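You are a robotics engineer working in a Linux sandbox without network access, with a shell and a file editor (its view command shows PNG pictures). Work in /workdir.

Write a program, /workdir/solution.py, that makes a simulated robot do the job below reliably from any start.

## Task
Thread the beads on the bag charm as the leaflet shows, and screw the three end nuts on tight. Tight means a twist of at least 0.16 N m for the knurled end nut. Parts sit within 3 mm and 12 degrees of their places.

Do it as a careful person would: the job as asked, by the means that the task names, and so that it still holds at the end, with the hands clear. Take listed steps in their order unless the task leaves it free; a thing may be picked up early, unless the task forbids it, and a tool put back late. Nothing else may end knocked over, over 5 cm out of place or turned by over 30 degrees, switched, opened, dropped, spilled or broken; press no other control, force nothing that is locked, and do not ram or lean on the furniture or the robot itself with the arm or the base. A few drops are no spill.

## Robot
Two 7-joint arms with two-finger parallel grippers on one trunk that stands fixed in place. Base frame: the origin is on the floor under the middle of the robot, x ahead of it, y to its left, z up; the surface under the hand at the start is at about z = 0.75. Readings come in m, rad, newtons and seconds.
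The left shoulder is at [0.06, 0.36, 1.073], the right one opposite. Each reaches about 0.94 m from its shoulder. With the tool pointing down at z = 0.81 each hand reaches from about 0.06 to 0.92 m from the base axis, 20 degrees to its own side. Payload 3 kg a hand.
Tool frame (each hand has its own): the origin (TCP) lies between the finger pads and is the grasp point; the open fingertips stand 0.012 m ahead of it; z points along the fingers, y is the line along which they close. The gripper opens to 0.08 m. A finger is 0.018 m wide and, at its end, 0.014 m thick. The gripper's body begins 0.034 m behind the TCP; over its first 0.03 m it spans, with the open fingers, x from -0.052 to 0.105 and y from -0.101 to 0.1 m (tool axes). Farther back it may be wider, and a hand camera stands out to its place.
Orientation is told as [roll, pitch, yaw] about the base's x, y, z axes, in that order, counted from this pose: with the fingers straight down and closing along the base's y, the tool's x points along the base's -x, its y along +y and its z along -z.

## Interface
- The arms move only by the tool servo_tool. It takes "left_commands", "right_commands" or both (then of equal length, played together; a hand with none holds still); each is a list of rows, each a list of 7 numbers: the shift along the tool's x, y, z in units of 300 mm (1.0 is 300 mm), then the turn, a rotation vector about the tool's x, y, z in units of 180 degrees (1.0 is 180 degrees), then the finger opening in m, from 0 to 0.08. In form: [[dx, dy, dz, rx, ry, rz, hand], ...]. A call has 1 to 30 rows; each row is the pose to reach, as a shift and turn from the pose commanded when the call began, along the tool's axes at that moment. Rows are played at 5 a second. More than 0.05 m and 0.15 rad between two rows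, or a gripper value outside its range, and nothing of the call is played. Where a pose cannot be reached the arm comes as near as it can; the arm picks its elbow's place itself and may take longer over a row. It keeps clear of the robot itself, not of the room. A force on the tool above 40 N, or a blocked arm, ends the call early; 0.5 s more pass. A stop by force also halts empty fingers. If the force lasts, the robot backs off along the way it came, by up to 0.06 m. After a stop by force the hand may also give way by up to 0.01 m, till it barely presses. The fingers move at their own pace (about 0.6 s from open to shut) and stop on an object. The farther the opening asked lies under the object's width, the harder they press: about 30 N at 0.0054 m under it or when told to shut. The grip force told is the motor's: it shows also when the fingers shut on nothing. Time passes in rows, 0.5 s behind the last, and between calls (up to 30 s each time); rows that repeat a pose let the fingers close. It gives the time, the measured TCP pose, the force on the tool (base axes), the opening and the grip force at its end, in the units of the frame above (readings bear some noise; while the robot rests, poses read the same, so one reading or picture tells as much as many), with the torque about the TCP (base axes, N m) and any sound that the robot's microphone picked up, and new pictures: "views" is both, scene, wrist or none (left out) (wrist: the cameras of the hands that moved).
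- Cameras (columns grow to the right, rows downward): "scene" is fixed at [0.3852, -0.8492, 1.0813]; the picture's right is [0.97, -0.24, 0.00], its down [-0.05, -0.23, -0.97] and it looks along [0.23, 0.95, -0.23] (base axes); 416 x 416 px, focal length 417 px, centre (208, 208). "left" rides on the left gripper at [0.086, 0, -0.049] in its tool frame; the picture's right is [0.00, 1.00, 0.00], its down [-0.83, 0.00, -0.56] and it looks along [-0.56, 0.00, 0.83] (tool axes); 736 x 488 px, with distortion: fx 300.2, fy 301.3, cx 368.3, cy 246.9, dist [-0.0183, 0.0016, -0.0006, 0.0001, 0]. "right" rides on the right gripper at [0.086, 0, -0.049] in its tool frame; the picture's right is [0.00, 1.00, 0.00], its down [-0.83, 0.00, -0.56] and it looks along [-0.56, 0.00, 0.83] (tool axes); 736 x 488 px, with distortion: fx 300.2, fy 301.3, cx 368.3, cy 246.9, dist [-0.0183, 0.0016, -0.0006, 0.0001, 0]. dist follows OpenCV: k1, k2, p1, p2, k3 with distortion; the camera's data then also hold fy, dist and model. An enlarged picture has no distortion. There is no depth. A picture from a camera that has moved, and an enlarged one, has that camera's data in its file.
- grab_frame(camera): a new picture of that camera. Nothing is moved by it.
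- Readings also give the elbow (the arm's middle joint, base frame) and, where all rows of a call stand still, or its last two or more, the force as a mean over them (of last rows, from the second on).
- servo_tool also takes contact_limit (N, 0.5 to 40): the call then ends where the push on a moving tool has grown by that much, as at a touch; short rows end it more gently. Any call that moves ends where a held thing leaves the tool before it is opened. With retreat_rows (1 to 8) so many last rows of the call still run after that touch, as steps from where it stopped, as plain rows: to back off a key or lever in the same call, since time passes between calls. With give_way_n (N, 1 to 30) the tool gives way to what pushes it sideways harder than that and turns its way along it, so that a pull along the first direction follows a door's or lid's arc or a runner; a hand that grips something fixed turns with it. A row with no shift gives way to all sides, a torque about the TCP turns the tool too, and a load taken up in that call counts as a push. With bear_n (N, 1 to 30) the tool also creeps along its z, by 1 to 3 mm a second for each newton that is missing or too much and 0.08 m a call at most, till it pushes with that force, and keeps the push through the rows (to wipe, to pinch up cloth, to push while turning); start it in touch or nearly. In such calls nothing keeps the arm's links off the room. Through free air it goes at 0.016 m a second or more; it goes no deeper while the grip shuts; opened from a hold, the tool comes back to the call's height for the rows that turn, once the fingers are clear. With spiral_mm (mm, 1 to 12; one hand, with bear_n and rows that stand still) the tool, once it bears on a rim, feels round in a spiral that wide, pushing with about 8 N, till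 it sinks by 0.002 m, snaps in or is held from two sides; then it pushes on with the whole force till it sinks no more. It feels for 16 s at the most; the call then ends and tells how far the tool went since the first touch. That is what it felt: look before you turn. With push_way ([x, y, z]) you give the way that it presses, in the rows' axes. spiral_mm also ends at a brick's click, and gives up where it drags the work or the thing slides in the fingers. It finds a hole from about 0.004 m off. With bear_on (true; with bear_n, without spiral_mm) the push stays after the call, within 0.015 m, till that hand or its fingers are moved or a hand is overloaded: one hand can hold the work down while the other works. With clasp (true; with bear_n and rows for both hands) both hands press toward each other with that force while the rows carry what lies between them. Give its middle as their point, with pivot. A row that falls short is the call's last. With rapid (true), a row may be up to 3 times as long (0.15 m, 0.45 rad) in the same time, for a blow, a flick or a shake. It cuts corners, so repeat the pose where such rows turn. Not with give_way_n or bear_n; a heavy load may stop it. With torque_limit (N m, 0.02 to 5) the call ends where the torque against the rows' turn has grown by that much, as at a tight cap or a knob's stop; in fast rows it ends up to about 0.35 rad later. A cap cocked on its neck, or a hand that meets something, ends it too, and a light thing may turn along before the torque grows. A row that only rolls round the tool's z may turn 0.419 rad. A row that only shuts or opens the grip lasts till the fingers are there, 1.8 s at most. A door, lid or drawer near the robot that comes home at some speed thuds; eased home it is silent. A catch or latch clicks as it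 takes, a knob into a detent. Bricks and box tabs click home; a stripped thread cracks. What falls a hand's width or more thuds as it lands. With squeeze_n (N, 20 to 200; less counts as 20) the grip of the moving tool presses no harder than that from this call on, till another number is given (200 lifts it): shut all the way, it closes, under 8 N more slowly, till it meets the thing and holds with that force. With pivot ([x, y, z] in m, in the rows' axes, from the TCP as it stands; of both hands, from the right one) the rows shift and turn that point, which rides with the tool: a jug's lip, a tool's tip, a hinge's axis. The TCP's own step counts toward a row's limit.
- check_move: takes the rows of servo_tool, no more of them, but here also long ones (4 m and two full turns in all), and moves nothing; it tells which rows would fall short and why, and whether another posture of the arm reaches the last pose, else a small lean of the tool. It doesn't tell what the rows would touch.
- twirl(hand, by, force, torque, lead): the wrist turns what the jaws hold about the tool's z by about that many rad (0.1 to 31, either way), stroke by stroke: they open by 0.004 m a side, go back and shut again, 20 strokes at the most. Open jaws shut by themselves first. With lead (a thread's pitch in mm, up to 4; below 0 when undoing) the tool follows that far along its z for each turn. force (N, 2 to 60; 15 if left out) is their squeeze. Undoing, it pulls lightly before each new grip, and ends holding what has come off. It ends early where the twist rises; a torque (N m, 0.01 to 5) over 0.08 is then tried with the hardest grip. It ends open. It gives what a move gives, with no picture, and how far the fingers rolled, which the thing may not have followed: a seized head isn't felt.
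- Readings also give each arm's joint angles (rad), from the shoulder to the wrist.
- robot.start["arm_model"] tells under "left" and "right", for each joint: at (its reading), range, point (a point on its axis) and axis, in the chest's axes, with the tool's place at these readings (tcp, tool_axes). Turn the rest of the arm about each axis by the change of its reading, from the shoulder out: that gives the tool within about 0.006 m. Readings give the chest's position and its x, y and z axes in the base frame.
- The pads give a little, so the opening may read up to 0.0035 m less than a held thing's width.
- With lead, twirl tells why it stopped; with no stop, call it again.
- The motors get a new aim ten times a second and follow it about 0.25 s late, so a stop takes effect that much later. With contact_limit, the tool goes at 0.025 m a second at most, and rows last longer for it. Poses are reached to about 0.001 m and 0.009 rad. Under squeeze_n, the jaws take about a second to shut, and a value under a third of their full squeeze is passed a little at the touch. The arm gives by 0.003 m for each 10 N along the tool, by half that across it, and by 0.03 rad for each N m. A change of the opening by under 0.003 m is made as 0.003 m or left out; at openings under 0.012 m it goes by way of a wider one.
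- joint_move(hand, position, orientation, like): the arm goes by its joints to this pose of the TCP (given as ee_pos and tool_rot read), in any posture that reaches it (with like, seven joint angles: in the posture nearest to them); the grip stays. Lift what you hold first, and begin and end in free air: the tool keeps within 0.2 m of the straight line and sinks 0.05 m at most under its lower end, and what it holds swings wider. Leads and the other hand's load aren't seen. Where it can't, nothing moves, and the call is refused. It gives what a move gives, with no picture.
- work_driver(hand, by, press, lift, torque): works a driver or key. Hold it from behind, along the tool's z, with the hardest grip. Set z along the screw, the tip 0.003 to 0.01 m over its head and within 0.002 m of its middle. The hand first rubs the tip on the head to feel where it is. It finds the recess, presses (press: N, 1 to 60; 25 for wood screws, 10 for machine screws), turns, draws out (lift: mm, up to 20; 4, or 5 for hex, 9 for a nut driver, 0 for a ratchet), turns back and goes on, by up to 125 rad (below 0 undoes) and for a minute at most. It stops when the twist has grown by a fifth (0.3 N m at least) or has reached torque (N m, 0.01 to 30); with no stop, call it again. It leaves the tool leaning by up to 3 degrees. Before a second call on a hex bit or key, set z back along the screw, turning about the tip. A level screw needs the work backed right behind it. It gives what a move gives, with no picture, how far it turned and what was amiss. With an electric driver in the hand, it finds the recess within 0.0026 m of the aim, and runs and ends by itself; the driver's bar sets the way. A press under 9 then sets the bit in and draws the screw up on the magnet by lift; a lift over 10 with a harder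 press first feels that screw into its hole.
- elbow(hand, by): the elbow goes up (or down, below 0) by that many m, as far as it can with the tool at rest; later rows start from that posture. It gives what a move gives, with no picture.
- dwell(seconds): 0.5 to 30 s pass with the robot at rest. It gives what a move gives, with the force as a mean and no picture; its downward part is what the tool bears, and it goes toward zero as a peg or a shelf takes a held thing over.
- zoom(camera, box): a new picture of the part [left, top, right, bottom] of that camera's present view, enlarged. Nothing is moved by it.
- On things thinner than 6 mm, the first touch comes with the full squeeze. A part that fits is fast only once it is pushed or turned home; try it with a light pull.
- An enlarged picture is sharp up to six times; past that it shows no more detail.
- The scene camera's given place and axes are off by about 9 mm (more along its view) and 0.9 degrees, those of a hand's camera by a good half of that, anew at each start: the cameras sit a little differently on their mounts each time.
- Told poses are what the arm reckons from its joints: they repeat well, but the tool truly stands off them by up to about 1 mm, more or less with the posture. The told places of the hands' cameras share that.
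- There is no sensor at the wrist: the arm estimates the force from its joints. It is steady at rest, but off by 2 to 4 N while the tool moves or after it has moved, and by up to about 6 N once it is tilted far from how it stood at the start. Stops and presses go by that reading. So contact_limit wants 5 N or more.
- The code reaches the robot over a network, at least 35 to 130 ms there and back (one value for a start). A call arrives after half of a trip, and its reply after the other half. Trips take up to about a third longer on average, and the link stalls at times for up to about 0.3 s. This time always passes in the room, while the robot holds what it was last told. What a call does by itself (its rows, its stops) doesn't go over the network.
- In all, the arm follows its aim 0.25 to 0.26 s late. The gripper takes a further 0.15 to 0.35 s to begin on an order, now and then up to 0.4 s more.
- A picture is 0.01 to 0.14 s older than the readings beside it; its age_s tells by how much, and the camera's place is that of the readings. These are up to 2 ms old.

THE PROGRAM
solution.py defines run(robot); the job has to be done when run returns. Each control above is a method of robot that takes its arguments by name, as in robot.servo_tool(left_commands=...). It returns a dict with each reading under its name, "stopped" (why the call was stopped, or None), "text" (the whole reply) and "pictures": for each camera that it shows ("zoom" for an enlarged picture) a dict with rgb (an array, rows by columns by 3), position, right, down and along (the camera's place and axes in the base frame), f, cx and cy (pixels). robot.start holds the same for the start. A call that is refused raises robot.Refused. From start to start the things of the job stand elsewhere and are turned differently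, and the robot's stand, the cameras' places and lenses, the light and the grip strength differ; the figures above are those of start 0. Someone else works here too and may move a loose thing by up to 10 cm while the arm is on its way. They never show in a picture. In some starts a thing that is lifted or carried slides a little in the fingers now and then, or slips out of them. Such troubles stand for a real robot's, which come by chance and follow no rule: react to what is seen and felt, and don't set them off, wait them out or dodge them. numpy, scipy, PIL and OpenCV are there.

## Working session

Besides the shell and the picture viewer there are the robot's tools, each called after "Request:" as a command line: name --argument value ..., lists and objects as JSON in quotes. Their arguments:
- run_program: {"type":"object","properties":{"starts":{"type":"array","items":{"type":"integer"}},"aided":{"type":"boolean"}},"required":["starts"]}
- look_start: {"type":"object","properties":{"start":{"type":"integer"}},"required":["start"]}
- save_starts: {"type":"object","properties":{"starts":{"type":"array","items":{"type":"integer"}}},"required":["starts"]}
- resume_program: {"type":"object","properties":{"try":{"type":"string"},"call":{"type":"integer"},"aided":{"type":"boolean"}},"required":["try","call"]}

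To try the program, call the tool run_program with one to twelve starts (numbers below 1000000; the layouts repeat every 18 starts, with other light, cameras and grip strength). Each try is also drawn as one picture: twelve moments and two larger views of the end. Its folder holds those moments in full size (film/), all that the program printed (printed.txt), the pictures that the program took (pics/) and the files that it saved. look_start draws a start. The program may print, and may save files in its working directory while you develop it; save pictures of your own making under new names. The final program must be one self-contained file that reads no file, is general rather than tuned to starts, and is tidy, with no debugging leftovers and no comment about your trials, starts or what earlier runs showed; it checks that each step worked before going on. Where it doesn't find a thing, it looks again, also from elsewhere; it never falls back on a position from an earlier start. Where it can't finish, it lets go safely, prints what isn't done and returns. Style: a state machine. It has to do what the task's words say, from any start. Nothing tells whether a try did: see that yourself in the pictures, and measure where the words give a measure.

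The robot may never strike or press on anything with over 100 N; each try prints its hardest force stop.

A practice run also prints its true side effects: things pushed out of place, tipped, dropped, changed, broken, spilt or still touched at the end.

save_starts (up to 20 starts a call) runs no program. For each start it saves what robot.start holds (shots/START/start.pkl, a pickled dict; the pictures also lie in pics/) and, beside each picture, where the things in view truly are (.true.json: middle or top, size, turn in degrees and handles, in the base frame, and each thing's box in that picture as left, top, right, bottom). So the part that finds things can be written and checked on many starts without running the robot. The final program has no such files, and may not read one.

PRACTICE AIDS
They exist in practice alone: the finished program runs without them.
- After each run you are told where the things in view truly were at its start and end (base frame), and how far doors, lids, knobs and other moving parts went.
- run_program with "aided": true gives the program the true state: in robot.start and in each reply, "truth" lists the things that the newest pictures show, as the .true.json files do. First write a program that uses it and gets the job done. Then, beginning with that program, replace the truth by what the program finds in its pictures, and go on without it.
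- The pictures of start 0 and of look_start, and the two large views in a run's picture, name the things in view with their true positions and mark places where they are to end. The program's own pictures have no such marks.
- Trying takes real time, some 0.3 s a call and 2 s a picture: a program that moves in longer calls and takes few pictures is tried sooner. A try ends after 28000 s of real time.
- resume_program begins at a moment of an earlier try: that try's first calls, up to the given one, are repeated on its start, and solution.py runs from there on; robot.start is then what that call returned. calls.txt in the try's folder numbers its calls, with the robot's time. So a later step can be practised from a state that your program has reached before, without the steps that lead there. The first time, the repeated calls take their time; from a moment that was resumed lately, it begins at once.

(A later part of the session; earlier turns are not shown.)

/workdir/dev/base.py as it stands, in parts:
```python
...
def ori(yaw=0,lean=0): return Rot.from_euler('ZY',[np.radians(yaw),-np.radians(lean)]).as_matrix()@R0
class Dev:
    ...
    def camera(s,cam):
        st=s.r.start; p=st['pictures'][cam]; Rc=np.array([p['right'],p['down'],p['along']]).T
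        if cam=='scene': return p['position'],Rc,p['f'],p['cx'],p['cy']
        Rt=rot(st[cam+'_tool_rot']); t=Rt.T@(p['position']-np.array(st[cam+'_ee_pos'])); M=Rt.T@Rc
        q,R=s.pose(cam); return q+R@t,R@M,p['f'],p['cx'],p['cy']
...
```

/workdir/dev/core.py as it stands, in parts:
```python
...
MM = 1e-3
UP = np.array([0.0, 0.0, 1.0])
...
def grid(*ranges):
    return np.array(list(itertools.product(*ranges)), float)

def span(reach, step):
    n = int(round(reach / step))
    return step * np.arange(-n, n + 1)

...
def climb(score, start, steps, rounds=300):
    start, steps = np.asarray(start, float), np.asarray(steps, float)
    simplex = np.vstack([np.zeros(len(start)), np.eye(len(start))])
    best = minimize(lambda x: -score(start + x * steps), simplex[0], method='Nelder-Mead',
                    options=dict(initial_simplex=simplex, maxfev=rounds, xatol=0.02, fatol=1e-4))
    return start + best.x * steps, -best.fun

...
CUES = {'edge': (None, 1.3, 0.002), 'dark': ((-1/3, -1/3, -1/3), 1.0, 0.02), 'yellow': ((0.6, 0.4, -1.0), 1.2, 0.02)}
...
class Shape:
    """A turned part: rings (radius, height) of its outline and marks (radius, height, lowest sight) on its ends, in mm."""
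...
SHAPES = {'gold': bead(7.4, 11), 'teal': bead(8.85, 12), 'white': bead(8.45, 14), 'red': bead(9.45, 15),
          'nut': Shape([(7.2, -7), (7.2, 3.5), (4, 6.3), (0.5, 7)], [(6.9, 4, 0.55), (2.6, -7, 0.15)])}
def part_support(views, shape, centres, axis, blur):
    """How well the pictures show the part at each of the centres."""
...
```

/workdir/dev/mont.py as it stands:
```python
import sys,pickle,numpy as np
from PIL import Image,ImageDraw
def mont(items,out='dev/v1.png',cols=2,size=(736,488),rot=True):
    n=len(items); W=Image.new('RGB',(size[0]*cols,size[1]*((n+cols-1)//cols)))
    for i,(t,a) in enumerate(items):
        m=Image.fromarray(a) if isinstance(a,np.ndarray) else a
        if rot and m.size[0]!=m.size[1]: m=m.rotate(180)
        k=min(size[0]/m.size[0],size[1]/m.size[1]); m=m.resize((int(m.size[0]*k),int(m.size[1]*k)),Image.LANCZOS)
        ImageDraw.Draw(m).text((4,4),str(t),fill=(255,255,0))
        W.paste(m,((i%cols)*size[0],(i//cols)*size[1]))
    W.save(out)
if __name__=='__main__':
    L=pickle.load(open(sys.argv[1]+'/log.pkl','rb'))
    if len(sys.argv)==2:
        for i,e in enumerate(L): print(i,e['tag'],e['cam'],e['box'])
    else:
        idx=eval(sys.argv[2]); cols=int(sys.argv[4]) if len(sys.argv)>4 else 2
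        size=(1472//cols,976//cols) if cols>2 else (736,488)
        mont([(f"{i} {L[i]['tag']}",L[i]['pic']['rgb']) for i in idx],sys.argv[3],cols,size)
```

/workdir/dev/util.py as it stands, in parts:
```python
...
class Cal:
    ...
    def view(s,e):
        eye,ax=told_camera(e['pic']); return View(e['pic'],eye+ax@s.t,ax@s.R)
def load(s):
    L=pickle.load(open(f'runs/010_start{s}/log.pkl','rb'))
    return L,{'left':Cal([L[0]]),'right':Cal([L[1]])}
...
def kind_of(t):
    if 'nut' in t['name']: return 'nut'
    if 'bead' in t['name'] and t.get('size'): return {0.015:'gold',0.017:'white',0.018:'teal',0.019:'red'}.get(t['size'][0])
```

```bash
cd /workdir; python3 dev/mont.py runs/014_start12 "[0,1,2,3]" dev/v1.png 2; cat > dev/t_chk.py <<'E'
from util import *
from base import ori
import re,collections
O=pickle.load(open('runs/014_start12/chk.pkl','rb'))
rows=[]
for p,yaw,lean,r in O:
    R=ori(yaw,lean); d=p-0.207*R[:,2]-[0.06,-0.36,1.073]; ax=d@R[:,2]; rad=d-ax*R[:,2]
    reach=np.hypot(np.linalg.norm(rad)-0.088,ax); az=np.degrees(np.arctan2(p[1]+0.36,p[0]-0.06))
    t=r['text']; last='row 6' in t
    tw=np.degrees(np.arctan2(rad@R[:,1],-rad@R[:,0]))
    rows.append((reach,yaw-az,lean,last,t,tw))
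ok=[r for r in rows if r[0]<0.708 and -95<r[1]<185]
print(len(ok),'model ok; of these short:',sum(r[3] for r in ok),'any row',sum('short' in r[4] for r in ok))
for r in sorted(ok,key=lambda r:r[1]):
    if 'short' in r[4]: print('%.3f %4.0f %3d'%r[:3],r[4][28:190])
no=[r for r in rows if not(r[0]<0.708 and -95<r[1]<185) and not r[3]]
print([('%.3f'%r[0],int(r[1]),int(r[2])) for r in no])
L=pickle.load(open('runs/014_start12/log.pkl','rb'))
for es in ([L[0]],[L[1]],[L[2]],[L[1],L[2]]):
    c=Cal(es); print(round(c.fit,2),np.round(c.eye*1000,2),np.round(Rotation.from_matrix(c.R).as_rotvec()*1000,1))
E
python3 dev/t_chk.py | cut -c1-900 | head -50
```

```text
227 model ok; of these short: 0 any row 20
0.621  147 -15  row 5, 6 (row 5: joint 7 at its end (1 is at the shoulder); short by 0.009 m and 1.012 rad; another posture of the arm reaches the last pose)
0.691  148 -30  row 5, 6 (row 5: the arm is stretched; short by 0.06 m and 4.625 rad; another posture of the arm reaches the last pose)
0.523  149  15  row 5, 6 (row 5: joint 2, 7 at its end (1 is at the shoulder); short by 0.005 m and 0.82 rad; another posture of the arm reaches the last pose)
0.523  160  30  row 5, 6 (row 5: joint 2, 7 at its end (1 is at the shoulder); short by 0.002 m and 0.524 rad; another posture of the arm reaches the last pose)
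0.705  165 -30  row 5 (row 5: the arm is stretched; short by 0.059 m and 4.677 rad; another posture of the arm reaches the last pose)
0.691  166 -45  row 5 (row 5: the arm is stretched; short by 0.061 m and 4.695 rad; another posture of the arm reaches the last pose)
0.524  170   0  row 5, 6 (row 5: joint 7 at its end (1 is at the shoulder); short by 0.002 m and 0.506 rad; another posture of the arm reaches the last pose)
0.522  170   0  row 5, 6 (row 5: joint 2, 7 at its end (1 is at the shoulder); short by 0.006 m and 0.471 rad; another posture of the arm reaches the last pose)
0.591  172 -30  row 5, 6 (row 5: joint 7 at its end (1 is at the shoulder); short by 0.003 m and 0.384 rad; another posture of the arm reaches the last pose)
0.586  177  35  row 5, 6 (row 5: joint 2, 7 at its end (1 is at the shoulder); short by 0.002 m and 0.297 rad; another posture of the arm reaches the last pose)
0.648  177  35  row 5, 6 (row 5: joint 2, 7 at its end (1 is at the shoulder); short by 0.004 m and 0.436 rad; another posture of the arm reaches the last pose)
0.515  177  30  row 5, 6 (row 5: joint 2, 7 at its end (1 is at the shoulder); short by 0.001 m and 0.227 rad; another posture of the arm reaches the last pose)
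0.522  177 -15  row 5, 6 (row 5: joint 7 at its end (1 is at the shoulder); short by 0.002 m and 0.332 rad; another posture of the arm reaches the last pose)
0.665  178  15  row 5, 6 (row 5: joint 7 at its end (1 is at the shoulder); short by 0.003 m and 0.576 rad; another posture of the arm reaches the last pose)
0.631  179 -30  row 5, 6 (row 5: joint 7 at its end (1 is at the shoulder); short by 0.003 m and 0.332 rad; another posture of the arm reaches the last pose)
0.697  179  35  row 5, 6 (row 5: joint 2, 7 at its end (1 is at the shoulder); short by 0.003 m and 0.524 rad; another posture of the arm reaches the last pose)
0.616  180   0  row 5, 6 (row 5: joint 7 at its end (1 is at the shoulder); short by 0.003 m and 0.471 rad; another posture of the arm reaches the last pose)
0.653  180  35  row 5, 6 (row 5: joint 2, 7 at its end (1 is at the shoulder); short by 0.002 m and 0.401 rad; another posture of the arm reaches the last pose)
0.601  181  30  row 5, 6 (row 5: joint 2, 7 at its end (1 is at the shoulder); short by 0.001 m and 0.297 rad; another posture of the arm reaches the last pose)
0.677  182  30  row 5, 6 (row 5: joint 2, 7 at its end (1 is at the shoulder); short by 0.003 m and 0.454 rad; another posture of the arm reaches the last pose)
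[('0.615', -106, -45), ('0.882', 74, -45), ('0.571', -109, 30), ('0.510', -110, 0), ('0.749', 193, 15), ('0.721', 100, 15), ('0.741', -43, 30), ('0.786', -86, -30), ('0.759', 20, 0), ('0.830', 27, 30), ('0.891', 191, 35), ('0.875', 33, -15), ('0.916', -34, -30), ('0.694', -110, -45), ('0.747', 149, 0), ('0.762', 151, 35), ('0.659', -106, -30), ('0.890', 1, -45), ('0.627', 192, 15), ('0.719', -9, 15), ('0.764', 186, 0), ('0.719', -40, 35), ('0.733', 59, -30), ('0.496', 193, 0), ('0.466', -99, 15), ('0.780', 125, 35), ('0.435', -97, 35), ('0.916', 38, -45), ('0.787', -61, -30), ('0.830', 140, 35), ('0.809', 172, 35), ('0.891', -15, -45), ('1.002', 35, -45), ('0.713', 106, -15), ('0.741', -16, 15), ('0.837', -75, -45), ('0.669', 194, -45), ('0.815', 191, 30), ('0.792', -25, 0), ('0.737', -89, -30), ('0.880', 166, 35), ('0.744', 140, 0), ('0.816', -65, -15), ('0.721', 68, -15), ('0.859', 35,
0.9 [ 85.37  -4.27 -49.13] [ 4.4 -1.2 -8.1]
0.89 [ 83.54  -0.9  -48.67] [-1.4 -1.3 -4.9]
0.89 [ 83.52  -1.07 -48.94] [ 0.8  0.2 -5.1]
0.87 [ 83.44  -0.55 -48.73] [-1.4 -3.8 -3.2]
```

View /workdir/dev/v1.png

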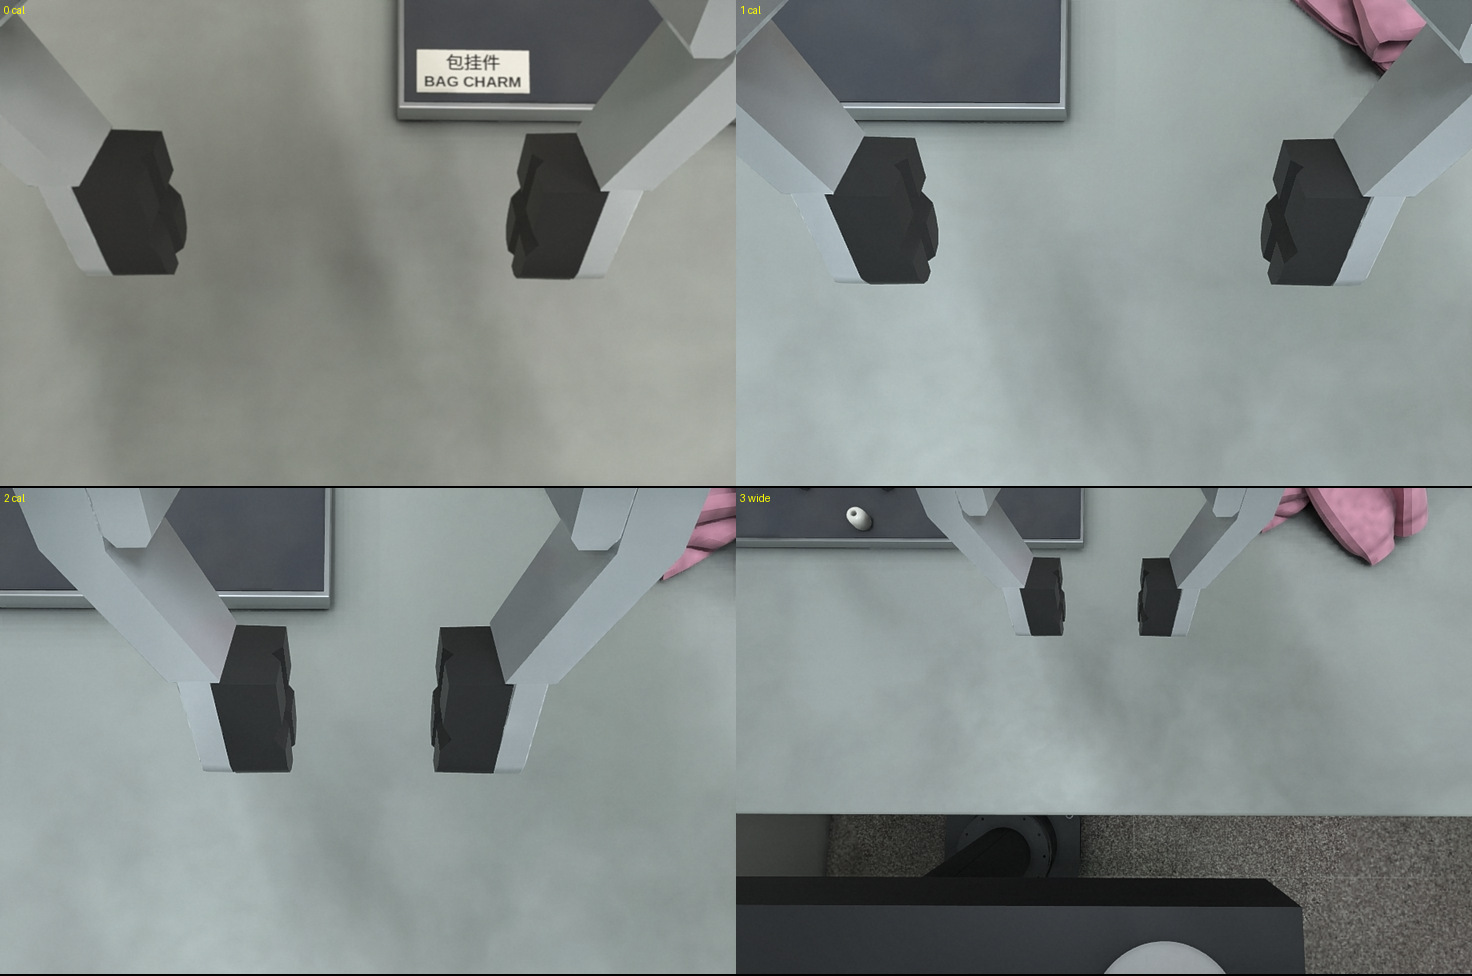

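```bash
cd /workdir; cat >> dev/t_chk.py <<'E'
print('reach vs short')
for r in sorted(rows,key=lambda r:r[0]):
    if 0.700<r[0]<0.735 and -95<r[1]<140: print('%.4f %4.0f %3d'%r[:3],r[4][:8] if 'short' not in r[4] else r[4][28:130])
E
python3 dev/t_chk.py | sed -n '/reach vs/,$p' | cut -c1-130; cut -c1-150 runs/013_start12/log.txt | grep -v err | head -24; cat runs/013_start12/t.txt | cut -c1-200 | head -12; python3 - <<'E'
import pickle
for s in range(0,18,2):
    st=pickle.load(open(f'/workdir/shots/{s}/start.pkl','rb')); print(st['chest position'],st['chest axes'][0],st['left_ee_pos'],st['right_ee_pos'],st['left_tool_rot'])
E
```

```text
reach vs short
0.7020   80 -30 every ro
0.7029   89 -30 every ro
0.7058  100 -45 every ro
0.7077   -3   0 every ro
0.7106   -6  30 every ro
0.7114   82  15 every ro
0.7124   54  30 every ro
0.7130   20 -15 every ro
0.7131  107 -15 every ro
0.7138   67 -15 every ro
0.7178  -66  35 every ro
0.7190  -10  15 every ro
0.7191  -41  35 every ro
0.7204   98   0 every ro
0.7206  -74 -45 every ro
0.7209   68 -15 every ro
0.7214  100  15 every ro
0.7225  103 -30 every ro
0.7240   95  15  row 6 (row 6: the arm is stretched; short by 0.011 m and 0.0 rad; no clear posture reaches the last p
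0.7245   64 -45  row 6 (row 6: the arm is stretched; short by 0.02 m and 0.0 rad; no clear posture reaches the last po
0.7267   -9  30  row 6 (row 6: the arm is stretched; short by 0.027 m and 0.0 rad; no clear posture reaches the last p
0.7283  -80  30  row 6 (row 6: the arm is stretched; short by 0.05 m and 0.0 rad; no clear posture reaches the last po
0.7285  128 -30  row 6 (row 6: the arm is stretched; short by 0.04 m and 0.0 rad; no clear posture reaches the last po
0.7313  133   0  row 5, 6 (row 5: the arm is stretched; short by 0.007 m and 0.07 rad; no clear posture reaches the la
0.7313   69  15  row 5, 6 (row 5: the arm is stretched; short by 0.004 m and 0.017 rad; no clear posture reaches the l
0.7316  -78  30  row 6 (row 6: the arm is stretched; short by 0.09 m and 0.0 rad; no clear posture reaches the last po
0.7328   60 -30  row 5, 6 (row 5: the arm is stretched; short by 0.014 m and 0.07 rad; no clear posture reaches the la
0.7334  -24 -15  row 5, 6 (row 5: the arm is stretched; short by 0.011 m and 0.017 rad; no clear posture reaches the l
 t 244.3 right [0.6595, -0.0005, 0.8796] [-0.007, -0.002, 1.637] F [-0.2, -0.8, 0.4] T [-0.05, 0.07, -0.06] gap 0.0227 0.1 the twist at the wrist rose
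    ['fingers rolled: 0.489', 'strokes: 2', 'stopped: the twist at the wrist rose to the torque asked for']
 t 245.9 right [0.6598, -0.0002, 0.8783] [0.002, 0.0, 1.747] F [-0.6, -0.8, 0.3] T [0.06, 0.1, -0.05] gap 0.0187 0.1 None
 t 258.6 right [0.6603, -0.0003, 0.8783] [0.0, -0.002, 1.679] F [-0.6, -0.4, 1.2] T [0.04, 0.15, 0.0] gap 0.0224 0.0 the twist at the wrist rose to th
    ['fingers rolled: 0.035', 'strokes: 2', 'stopped: the twist at the wrist rose to the torque asked for']
 t 260.2 right [0.6602, -0.0001, 0.8784] [0.0, -0.002, 1.742] F [-0.6, -0.8, 1.0] T [0.04, 0.03, -0.01] gap 0.0194 0.0 None
 t 272.7 right [0.6607, -0.0001, 0.8785] [0.0, -0.004, 1.63] F [-0.3, -1.3, 0.2] T [-0.13, 0.09, -0.08] gap 0.0224 0.1 the twist at the wrist rose to 
    ['fingers rolled: 0.052', 'strokes: 2', 'stopped: the twist at the wrist rose to the torque asked for']
 t 274.2 right [0.6602, -0.0002, 0.8785] [0.0, -0.004, 1.749] F [-0.6, -1.6, 0.4] T [0.02, 0.06, 0.0] gap 0.0194 0.1 None
 t 286.9 right [0.6599, -0.0003, 0.8792] [-0.003, 0.0, 1.548] F [-0.7, -1.2, 0.8] T [0.06, 0.02, -0.07] gap 0.0232 0.1 the twist at the wrist rose to 
    ['fingers rolled: 0.035', 'strokes: 2', 'stopped: the twist at the wrist rose to the torque asked for']
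 t 288.1 right [0.6599, -0.0003, 0.8787] [-0.004, 0.001, 1.747] F [-1.3, -1.0, 0.2] T [-0.02, -0.12, 0.17] gap 0.0192 0.1 None
 t 301.4 right [0.6603, -0.0012, 0.8793] [-0.003, 0.002, 1.52] F [-1.1, 0.1, 0.0] T [-0.2, -0.14, 0.1] gap 0.0232 0.1 the twist at the wrist rose to t
    ['fingers rolled: 0.192', 'strokes: 2', 'stopped: the twist at the wrist rose to the torque asked for']
 t 302.7 right [0.6599, 0.0003, 0.878] [-0.005, 0.002, 1.742] F [-0.6, -1.3, -0.6] T [0.1, 0.11, 0.08] gap 0.0192 0.0 None
 t 315.4 right [0.6601, 0.0005, 0.8784] [-0.004, 0.0, 1.499] F [-1.4, -1.0, 0.7] T [-0.02, -0.01, 0.04] gap 0.0234 0.0 the twist at the wrist rose to 
    ['fingers rolled: 0.192', 'strokes: 2', 'stopped: the twist at the wrist rose to the torque asked for']
 t 316.9 right [0.6595, 0.0004, 0.879] [-0.005, 0.002, 1.743] F [-0.2, -0.5, 0.2] T [-0.11, 0.14, 0.03] gap 0.0194 0.1 None
 t 329.9 right [0.6594, 0.0001, 0.8795] [-0.007, -0.002, 1.494] F [0.1, -0.3, 1.0] T [-0.05, 0.15, -0.01] gap 0.0232 0.1 the twist at the wrist rose t
    ['fingers rolled: 0.192', 'strokes: 2', 'stopped: the twist at the wrist rose to the torque asked for']
 t 331.4 right [0.6599, -0.0, 0.8787] [0.005, -0.002, 1.745] F [-0.3, -0.2, -1.2] T [0.01, 0.08, 0.05] gap 0.0192 0.0 None
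 t 344.2 right [0.6595, -0.0001, 0.8793] [-0.005, 0.0, 1.463] F [0.2, -1.0, 1.0] T [0.01, 0.12, 0.07] gap 0.0233 0.1 the twist at the wrist rose to th
    ['fingers rolled: 0.209', 'strokes: 2', 'stopped: the twist at the wrist rose to the torque asked for']
 t 345.7 right [0.66, -0.0003, 0.8786] [0.0, -0.005, 1.742] F [-0.8, -0.2, 0.6] T [-0.05, 0.16, 0.0] gap 0.0192 0.1 None
0.06 [39.0] ['fingers rolled: 0.489', 'strokes: 2', 'stopped: the twist at the wrist rose to the torque asked for']
0.1 [29.0] ['fingers rolled: 0.035', 'strokes: 2', 'stopped: the twist at the wrist rose to the torque asked for']
0.13 [26.0] ['fingers rolled: 0.052', 'strokes: 2', 'stopped: the twist at the wrist rose to the torque asked for']
0.16 [22.0] ['fingers rolled: 0.035', 'strokes: 2', 'stopped: the twist at the wrist rose to the torque asked for']
0.18 [22.0] ['fingers rolled: 0.192', 'strokes: 2', 'stopped: the twist at the wrist rose to the torque asked for']
0.2 [22.0] ['fingers rolled: 0.192', 'strokes: 2', 'stopped: the twist at the wrist rose to the torque asked for']
0.2 [22.0] ['fingers rolled: 0.192', 'strokes: 2', 'stopped: the twist at the wrist rose to the torque asked for']
0.22 [22.0] ['fingers rolled: 0.209', 'strokes: 2', 'stopped: the twist at the wrist rose to the torque asked for']
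0.24 [22.0] ['fingers rolled: 1.204', 'strokes: 3']
0.26 [22.0] ['fingers rolled: 1.204', 'strokes: 2']
0.29 [22.0] ['fingers rolled: 1.204', 'strokes: 2']
0.33 [22.0] ['fingers rolled: 1.204', 'strokes: 2']
[-0.0003, 0.0, 1.073] [1.0, 0.0004, 0.0] [0.5582, 0.1247, 1.0468] [0.569, -0.3554, 1.0567] [0.0, 0.0, 0.0]
[0.0001, 0.0001, 1.0731] [1.0, 0.0004, 0.0] [0.5584, 0.3443, 1.057] [0.6646, -0.1981, 1.0436] [0.0, 0.0, 0.002]
[0.0, 0.0001, 1.0729] [1.0, 0.0004, 0.0] [0.502, 0.1877, 1.0925] [0.5748, -0.3057, 1.0474] [0.0, 0.0, 0.002]
[0.0003, -0.0, 1.0732] [1.0, 0.0004, 0.0] [0.5212, 0.1794, 1.1214] [0.5736, -0.2578, 1.036] [0.002, 0.002, 0.002]
[0.0001, -0.0001, 1.0729] [1.0, 0.0004, 0.0] [0.5474, 0.1699, 1.0931] [0.5168, -0.2502, 1.0485] [0.0, 0.0, 0.0]
[-0.0001, -0.0002, 1.073] [1.0, 0.0004, 0.0] [0.5382, 0.369, 1.0498] [0.5426, -0.1743, 1.0885] [0.0, 0.002, -0.002]
[0.0001, -0.0, 1.0731] [1.0, 0.0004, 0.0] [0.4935, 0.2445, 1.1359] [0.5969, -0.2283, 1.0986] [0.002, 0.002, -0.002]
[0.0, 0.0002, 1.0731] [1.0, 0.0, 0.0] [0.4774, 0.1917, 1.1121] [0.4755, -0.2313, 1.0993] [0.0, 0.0, 0.0]
[-0.0001, -0.0001, 1.073] [1.0, 0.0004, 0.0] [0.6078, 0.3405, 1.0801] [0.6402, -0.1805, 1.058] [0.0, -0.002, 0.0]
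```

```bash
cd /workdir; python3 - <<'E'
import sys; sys.path.insert(0,'dev')
import pickle; from mont import mont
A=pickle.load(open('runs/004_start0/log.pkl','rb')); B=pickle.load(open('runs/006_start12/log.pkl','rb')); C=pickle.load(open('runs/005_start12/log.pkl','rb'))
it=[(t,L[i]['pic']['rgb']) for t,L,i in (('nut',A,28),('nut',A,29),('nut',B,2),('held',B,5),('seat',B,14),('twirled',B,17),('end',B,18),('teal held',C,4),('after',C,14))]
mont(it,'dev/v1.png',3,(490,325))
E
```

```text
(no output)
```

View /workdir/dev/v1.png

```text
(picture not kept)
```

```bash
cd /workdir; cat > dev/t_nut.py <<'E'
from util import *
import core
A=pickle.load(open('runs/004_start0/log.pkl','rb')); CA=Cal([A[1],A[3],A[5]])
B=pickle.load(open('runs/006_start12/log.pkl','rb')); C5=pickle.load(open('runs/005_start12/log.pkl','rb')); CB=Cal([C5[0]])
def truth(e,g): return np.array(min([t for t in (e['truth'] or e['state']['truth']) if kind_of(t)=='nut'],key=lambda t:np.linalg.norm(t['centre']-g))['centre'])
def nut(m): return Shape([(m[0],-7),(m[1],-4),(m[1],0.5),(m[2],m[3]),(m[4],m[5]),(0.5,7)],[(m[2]-0.2,m[3],0.3),(m[4],m[5],0.5),(2.6,-7,0.15)])
for soft,floor in ((1.3,0.002),(3,0.0015),(5,0.001),(8,0.0007)):
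    core.CUES['edge']=(None,soft,floor)
    sets=[([CA.view(A[28]),CA.view(A[29])],truth(A[28],np.array(A[28]['state']['left_ee_pos'])-[0.025,0,0.065])),([CB.view(B[2])],np.array([0.579,-0.083,0.769])),([CB.view(B[18])],np.array([0.66,0,0.869]))]
    m=np.array([6.6,7.4,6.7,3.6,3.7,6.0]); out=[]; cs=[]
    for vs,g in sets:
        c=g+grid(span(3*MM,0.5*MM),span(3*MM,0.5*MM),[0]); s=part_support(vs,nut(m),c,UP,0.3*MM)
        x,s=climb(lambda x:part_support(vs,nut(m),x[None],UP,0.15*MM)[0],c[s.argmax()],[0.3*MM]*3,150); cs.append(x)
        alt=max(part_support(vs,sh,c,a,0.15*MM).max() for sh,a in [(SHAPES['white'],UP),(nut(m),-UP)]+[(q,np.array([np.cos(t),np.sin(t),0])) for t in np.arange(12)*np.pi/6 for q in (SHAPES['white'],nut(m))])
        out.append('%.2f alt %.2f e%s'%(s,alt,np.round((x-g)*1000,1)))
    m2,s=climb(lambda m:np.mean([part_support(vs,nut(m),c[None],UP,0.15*MM)[0] for (vs,g),c in zip(sets,cs)]),m,[0.2]*6,300)
    vs=[CA.view(A[30]),CA.view(A[31])]; g=np.array(min([t for t in (A[30]['truth'] or A[30]['state']['truth']) if kind_of(t)=='white'],key=lambda t:np.linalg.norm(t['centre']-np.array(A[30]['state']['left_ee_pos'])))['centre'])
    c=g+grid(span(3*MM,0.5*MM),span(3*MM,0.5*MM),span(1*MM,0.5*MM))
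    print(soft,' | '.join(out),'tuned',np.round(m2,1),round(s,2),'white: w %.2f n %.2f'%tuple(part_support(vs,sh,c,UP,0.15*MM).max() for sh in (SHAPES['white'],nut(m))))
E
python3 dev/t_nut.py
```

```text
1.3 0.29 alt 0.38 e[-1.8 -0.3 -0.3] | 0.34 alt 0.57 e[-3.1 -0.1 -0.1] | 0.71 alt 0.47 e[-1.9 -3.   5.4] tuned [6.6 7.4 6.8 3.6 3.7 5.9] 0.45 white: w 0.90 n 0.50
3 0.65 alt 0.51 e[-1.1 -0.3  1. ] | 0.87 alt 0.69 e[-4.7 -0.2  5.6] | 0.81 alt 0.60 e[-3.  -4.   7.3] tuned [6.8 7.4 6.8 3.7 3.7 5.9] 0.81 white: w 1.06 n 0.66
5 0.89 alt 0.62 e[-1.1 -0.3  1.1] | 1.01 alt 0.78 e[-1.8 -0.2  3.5] | 0.90 alt 0.68 e[-0.8 -2.6  3.9] tuned [6.7 7.5 6.8 3.8 3.9 5.7] 0.97 white: w 1.11 n 0.80
8 1.03 alt 0.71 e[-1.3 -0.4  1.4] | 1.11 alt 0.83 e[-1.1 -0.2  2.9] | 1.03 alt 0.88 e[ 0.  -1.   2.3] tuned [6.5 7.4 7.  3.8 3.9 5.7] 1.08 white: w 1.13 n 0.95
```

Create /workdir/dev/sol.py:
```python
"""Thread the beads on the bag charm as its leaflet shows and screw the three end nuts on tight.

Job is the state machine. Board, leaflet, parts and pin tips are found with the hand cameras, by
fitting their known outlines to the edges in enlarged pictures. Lengths are in metres and angles in
radians unless a unit is named.
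"""
import itertools
from collections import namedtuple

import cv2
import numpy as np
from scipy.optimize import minimize
from scipy.spatial.transform import Rotation

MM, DEG = 1e-3, np.pi / 180
UP = np.array([0.0, 0.0, 1.0])
LEVEL = np.array([1.0, 1.0, 0.0])

# The leaflet's steps in their order. The pins are -1 (right), 0 (middle) and 1 (left).
Step = namedtuple('Step', 'pin kind')
STEPS = [Step(-1, 'gold'), Step(1, 'gold'), Step(0, 'teal'),
         Step(-1, 'teal'), Step(1, 'teal'), Step(0, 'gold'),
         Step(-1, 'white'), Step(1, 'white'), Step(0, 'red'),
         Step(0, 'white'),
         Step(-1, 'nut'), Step(1, 'nut'), Step(0, 'nut')]
PIN_NAMES = {-1: 'right', 0: 'middle', 1: 'left'}

# The work place.
TABLE_TOP, BOARD_TOP, BAR_TOP = 0.750, 0.762, 0.810
BOARD_HALF = np.array([0.13, 0.28])
LEAFLET_HALF_WIDTH, LEAFLET_HEIGHT = 0.209, 0.29
PIN_SET_BACK, PIN_SPACING = 10 * MM, 35 * MM
PIN_TOPS = {-1: 0.854, 0: 0.869, 1: 0.854}

# The nuts.
THREAD_LENGTH, THREAD_PITCH = 3.8 * MM, 0.6 * MM
TIGHTENING_TORQUE = 0.2

# The hands.
PAD_HALF, FINGERTIP = 8.7 * MM, 12 * MM
FINGER_PLAY = 7 * MM
SQUEEZE = 25
MOST_REACH = 0.718
LOW_LEANS = (-45 * DEG, 30 * DEG)
STROKE = 1.66
FEELING_SHIFTS = np.array([0, 1.5, -1.5, 3, -3]) * MM


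class Setback(Exception):
    """A step did not work out."""


# ---------------------------------------------------------------- geometry

def unit(vectors):
    return vectors / (np.linalg.norm(vectors, axis=-1, keepdims=True) + 1e-12)


def turn(rotation_vector):
    return Rotation.from_rotvec(rotation_vector).as_matrix()


def rotation_vector(matrix):
    return Rotation.from_matrix(matrix).as_rotvec()


def heading(angle):
    return np.array([np.cos(angle), np.sin(angle), 0.0])


def wrapped(angle):
    return (angle + np.pi) % (2 * np.pi) - np.pi


def grid(*ranges):
    return np.stack(np.meshgrid(*ranges, indexing='ij'), axis=-1).reshape(-1, len(ranges)).astype(float)


def span(reach, step):
    count = int(round(reach / step))
    return step * np.arange(-count, count + 1)


def across(axis):
    """Two directions at right angles to the axis and to each other."""
    first = unit(np.cross(axis, [1.0, 0, 0] if abs(axis[0]) < 0.8 else [0, 1.0, 0]))
    return first, np.cross(axis, first)


def circle(axis, count):
    angle = 2 * np.pi * np.arange(count)[:, None] / count
    first, second = across(axis)
    return np.cos(angle) * first + np.sin(angle) * second


def segments(ends, count):
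    """Evenly spread points on straight lines, with the lines' directions."""
    ends = np.asarray(ends, float)
    way = ends[:, None, 1] - ends[:, None, 0]
    points = ends[:, None, 0] + ((np.arange(count) + 0.5) / count)[:, None] * way
    return points.reshape(-1, 3), np.broadcast_to(unit(way), points.shape).reshape(-1, 3)


def climb(score, start, steps, rounds=200):
    """The nearby peak of a score, and its height."""
    start, steps = np.asarray(start, float), np.asarray(steps, float)
    simplex = np.vstack([np.zeros(len(start)), np.eye(len(start))])
    best = minimize(lambda x: -score(start + x * steps), simplex[0], method='Nelder-Mead',
                    options=dict(initial_simplex=simplex, maxfev=rounds, xatol=0.02, fatol=1e-4))
    return start + best.x * steps, -best.fun


class Pose(namedtuple('Pose', 'at yaw lean')):
    """A tool pose. At a positive lean the fingers point forward, away from the hand's camera."""

    @property
    def axes(self):
        forward, cos, sin = heading(self.yaw), np.cos(self.lean), np.sin(self.lean)
        sideways = np.array([-forward[1], forward[0], 0.0])
        return np.array([-cos * forward - sin * UP, sideways, sin * forward - cos * UP]).T

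    def shifted(self, by):
        return self._replace(at=self.at + by)

    def at_height(self, height):
        return self._replace(at=self.at * LEVEL + height * UP)

    def toward(self, goal, step=45 * MM):
        """Poses along the straight way to the goal, with a soft start and end."""
        length = np.linalg.norm(goal.at - self.at) / step
        angle = np.hypot(goal.yaw - self.yaw, goal.lean - self.lean) / 0.14
        count = int(np.ceil(max(length, angle))) + 2
        pace = np.minimum(3, np.minimum(np.arange(1, count + 1), np.arange(count, 0, -1)))
        return [Pose(*(a + share * (b - a) for a, b in zip(self, goal)))
                for share in np.cumsum(pace) / pace.sum()]


class Box(namedtuple('Box', 'centre half axes rounding')):
    """An obstacle with rounded edges."""

    @property
    def top(self):
        return self.centre[2] + np.abs(self.axes[2]) @ self.half + self.rounding

    def distance(self, points):
        out = np.abs((points - self.centre) @ self.axes) - self.half
        return np.linalg.norm(np.maximum(out, 0), axis=-1) + np.minimum(out.max(axis=-1), 0) - self.rounding


# ---------------------------------------------------------------- the parts

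class Shape:
    """A turned part, in mm: the rings (radius, height) of its outline, and circles on its ends
    (radius, height, how squarely the end must face a camera to show them)."""

    def __init__(self, rings, marks=()):
        self.rings = np.array(rings) * MM
        self.marks = [(radius * MM, height * MM, facing) for radius, height, facing in marks]
        self.radius, self.half = self.rings.max(axis=0)

    def extent(self, axis, direction):
        """How far the part stands out from its centre in a direction."""
        along = axis @ direction
        return np.max(self.rings @ [np.sqrt(max(0.0, 1 - along ** 2)), along])

    def edges(self, axis, sight):
        """Points, directions and weights of the edges that show along a line of sight."""
        normals = circle(sight, 72)
        along = normals @ axis
        outward = normals - np.outer(along, axis)
        reach = np.stack([np.linalg.norm(outward, axis=1), along], axis=1) @ self.rings.T
        ring = self.rings[reach.argmax(axis=1)]
        rim = ring[:, :1] * unit(outward) + ring[:, 1:] * axis
        rim = np.vstack([rim, rim[0]])
        steps = np.diff(rim, axis=0)
        length = np.r_[0, np.cumsum(np.linalg.norm(steps - np.outer(steps @ sight, sight), axis=1))]
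        stations = np.linspace(0, length[-1], 48, endpoint=False)
        points = np.stack([np.interp(stations, length, column) for column in rim.T], axis=1)
        found = [(points, unit(np.roll(points, -1, 0) - np.roll(points, 1, 0)), np.ones(48))]
        spokes = circle(axis, 16)
        for radius, height, facing in self.marks:
            weight = np.clip((-np.sign(height) * (sight @ axis) - facing) / 0.25, 0, 1)
            if weight > 0:
                found.append((radius * spokes + height * axis, np.cross(axis, spokes), np.full(16, weight)))
        return [np.concatenate(column) for column in zip(*found)]


def bead_shape(radius, height):
    side = [(radius, 0.2 * height), (0.87 * radius, 0.4 * height), (0.62 * radius, 0.5 * height)]
    hole = [(3.3, 0.5 * height, 0.15), (2.2, 0.5 * height - 1.1, 0.6)]
    return Shape(side + [(r, -h) for r, h in side], hole + [(r, -h, facing) for r, h, facing in hole])


SHAPES = {'gold': bead_shape(7.4, 11), 'teal': bead_shape(8.85, 12),
          'white': bead_shape(8.45, 14), 'red': bead_shape(9.45, 15),
          'nut': Shape([(6.7, -7), (7.4, -4), (7.4, 0.5), (6.8, 3.7), (3.8, 5.8), (0.5, 7)],
                       [(6.6, 3.7, 0.3), (3.8, 5.8, 0.5), (2.6, -7, 0.15)])}
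PIN_TIP = Shape([(0.55, 0), (1.71, -1.55), (1.71, -12)])


class Part(namedtuple('Part', 'kinds centre axis score')):
    """A bead or nut; kinds holds what it may be, the likeliest first. A nut's axis points to its dome."""

    @property
    def kind(self):
        return self.kinds[0]

    @property
    def shape(self):
        return SHAPES[self.kind]

    @property
    def bottom(self):
        return self.centre[2] - self.shape.extent(self.axis, -UP)

    @property
    def lying(self):
        return abs(self.axis[2]) < 0.7

    def into(self, at, axes):
        """The part in a tool's frame."""
        return self._replace(centre=(self.centre - at) @ axes, axis=self.axis @ axes)

    def out_of(self, at, axes):
        """The part that a tool holds, in the base frame."""
        return self._replace(centre=at + axes @ self.centre, axis=axes @ self.axis)


# ---------------------------------------------------------------- pictures

# How edges are read: colour weights (None for any contrast of either sign), smoothing, noise floor.
Cue = namedtuple('Cue', 'weights smoothing floor')
SHARP = Cue(None, 1.3, 0.002)
STRONG = Cue(None, 1.3, 0.008)
OUTLINE = Cue(None, 3.5, 0.0015)
DARK = Cue((-1 / 3, -1 / 3, -1 / 3), 1.0, 0.02)
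YELLOW = Cue((0.6, 0.4, -1.0), 1.2, 0.02)


class View:
    """An undistorted picture with the place and axes of its camera."""

    def __init__(self, picture, eye, axes):
        self.rgb = np.sqrt(picture['rgb'].astype(np.float32) / 255)
        self.focal = picture['f']
        self.middle = np.array([picture['cx'], picture['cy']]) - 0.5
        self.eye, self.axes = eye, axes
        self.fields = {}

    def project(self, points):
        local = (points - self.eye) @ self.axes
        return self.middle + self.focal * local[..., :2] / np.maximum(local[..., 2:], MM)

    def sees(self, points, margin):
        at = self.project(points)
        return np.all((at >= margin) & (at < np.array(self.rgb.shape[1::-1]) - margin), axis=-1)

    def sight(self, point):
        return unit(point - self.eye)

    def pixels(self, length, point):
        """How large a length looks at that point."""
        return length * self.focal / max((point - self.eye) @ self.axes[:, 2], MM)

    @staticmethod
    def sample(image, at):
        flat = at.reshape(-1, 2).astype(np.float32)
        rows = np.pad(flat, ((0, -len(flat) % 1024), (0, 0))).reshape(-1, 1024, 2)
        values = cv2.remap(image, rows, None, cv2.INTER_LINEAR).reshape(len(rows) * 1024, -1)
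        return values[:len(flat)].reshape(at.shape[:-1] + (-1,))

    def field(self, cue, blur):
        """The direction of the edge at each pixel, as a vector that is near zero where there is none."""
        if (cue, 0) not in self.fields:
            image = self.rgb if cue.weights is None else self.rgb @ np.float32(cue.weights)
            image = cv2.GaussianBlur(image, (0, 0), cue.smoothing)
            gx, gy = (cv2.Sobel(image, -1, *order, scale=1 / 8) for order in ((1, 0), (0, 1)))
            if cue.weights is None:
                xx, yy, xy = ((a * b).mean(axis=2) for a, b in ((gx, gx), (gy, gy), (gx, gy)))
                made = np.dstack([xx - yy, 2 * xy]) / (xx + yy + cue.floor ** 2)[..., None]
            else:
                made = np.dstack([gx, gy]) / np.sqrt(gx ** 2 + gy ** 2 + cue.floor ** 2)[..., None]
            self.fields[cue, 0] = made
        if (cue, blur) not in self.fields:
            self.fields[cue, blur] = cv2.GaussianBlur(self.fields[cue, 0], (0, 0), blur)
        return self.fields[cue, blur]

    def support(self, cue, blur, points, tangents):
        """From -1 to 1: how well the picture shows an edge through each point along its tangent."""
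        at = self.project(points)
        way = unit(self.project(points + 1e-4 * tangents) - at)
        nx, ny = -way[..., 1], way[..., 0]
        found = self.sample(self.field(cue, blur), at)
        if cue.weights is None:
            nx, ny = nx * nx - ny * ny, 2 * nx * ny
        return found[..., 0] * nx + found[..., 1] * ny


def fit_pads(views, gaps):
    """Shift and turn at which the black finger pads appear in views that are given in the tool's frame."""
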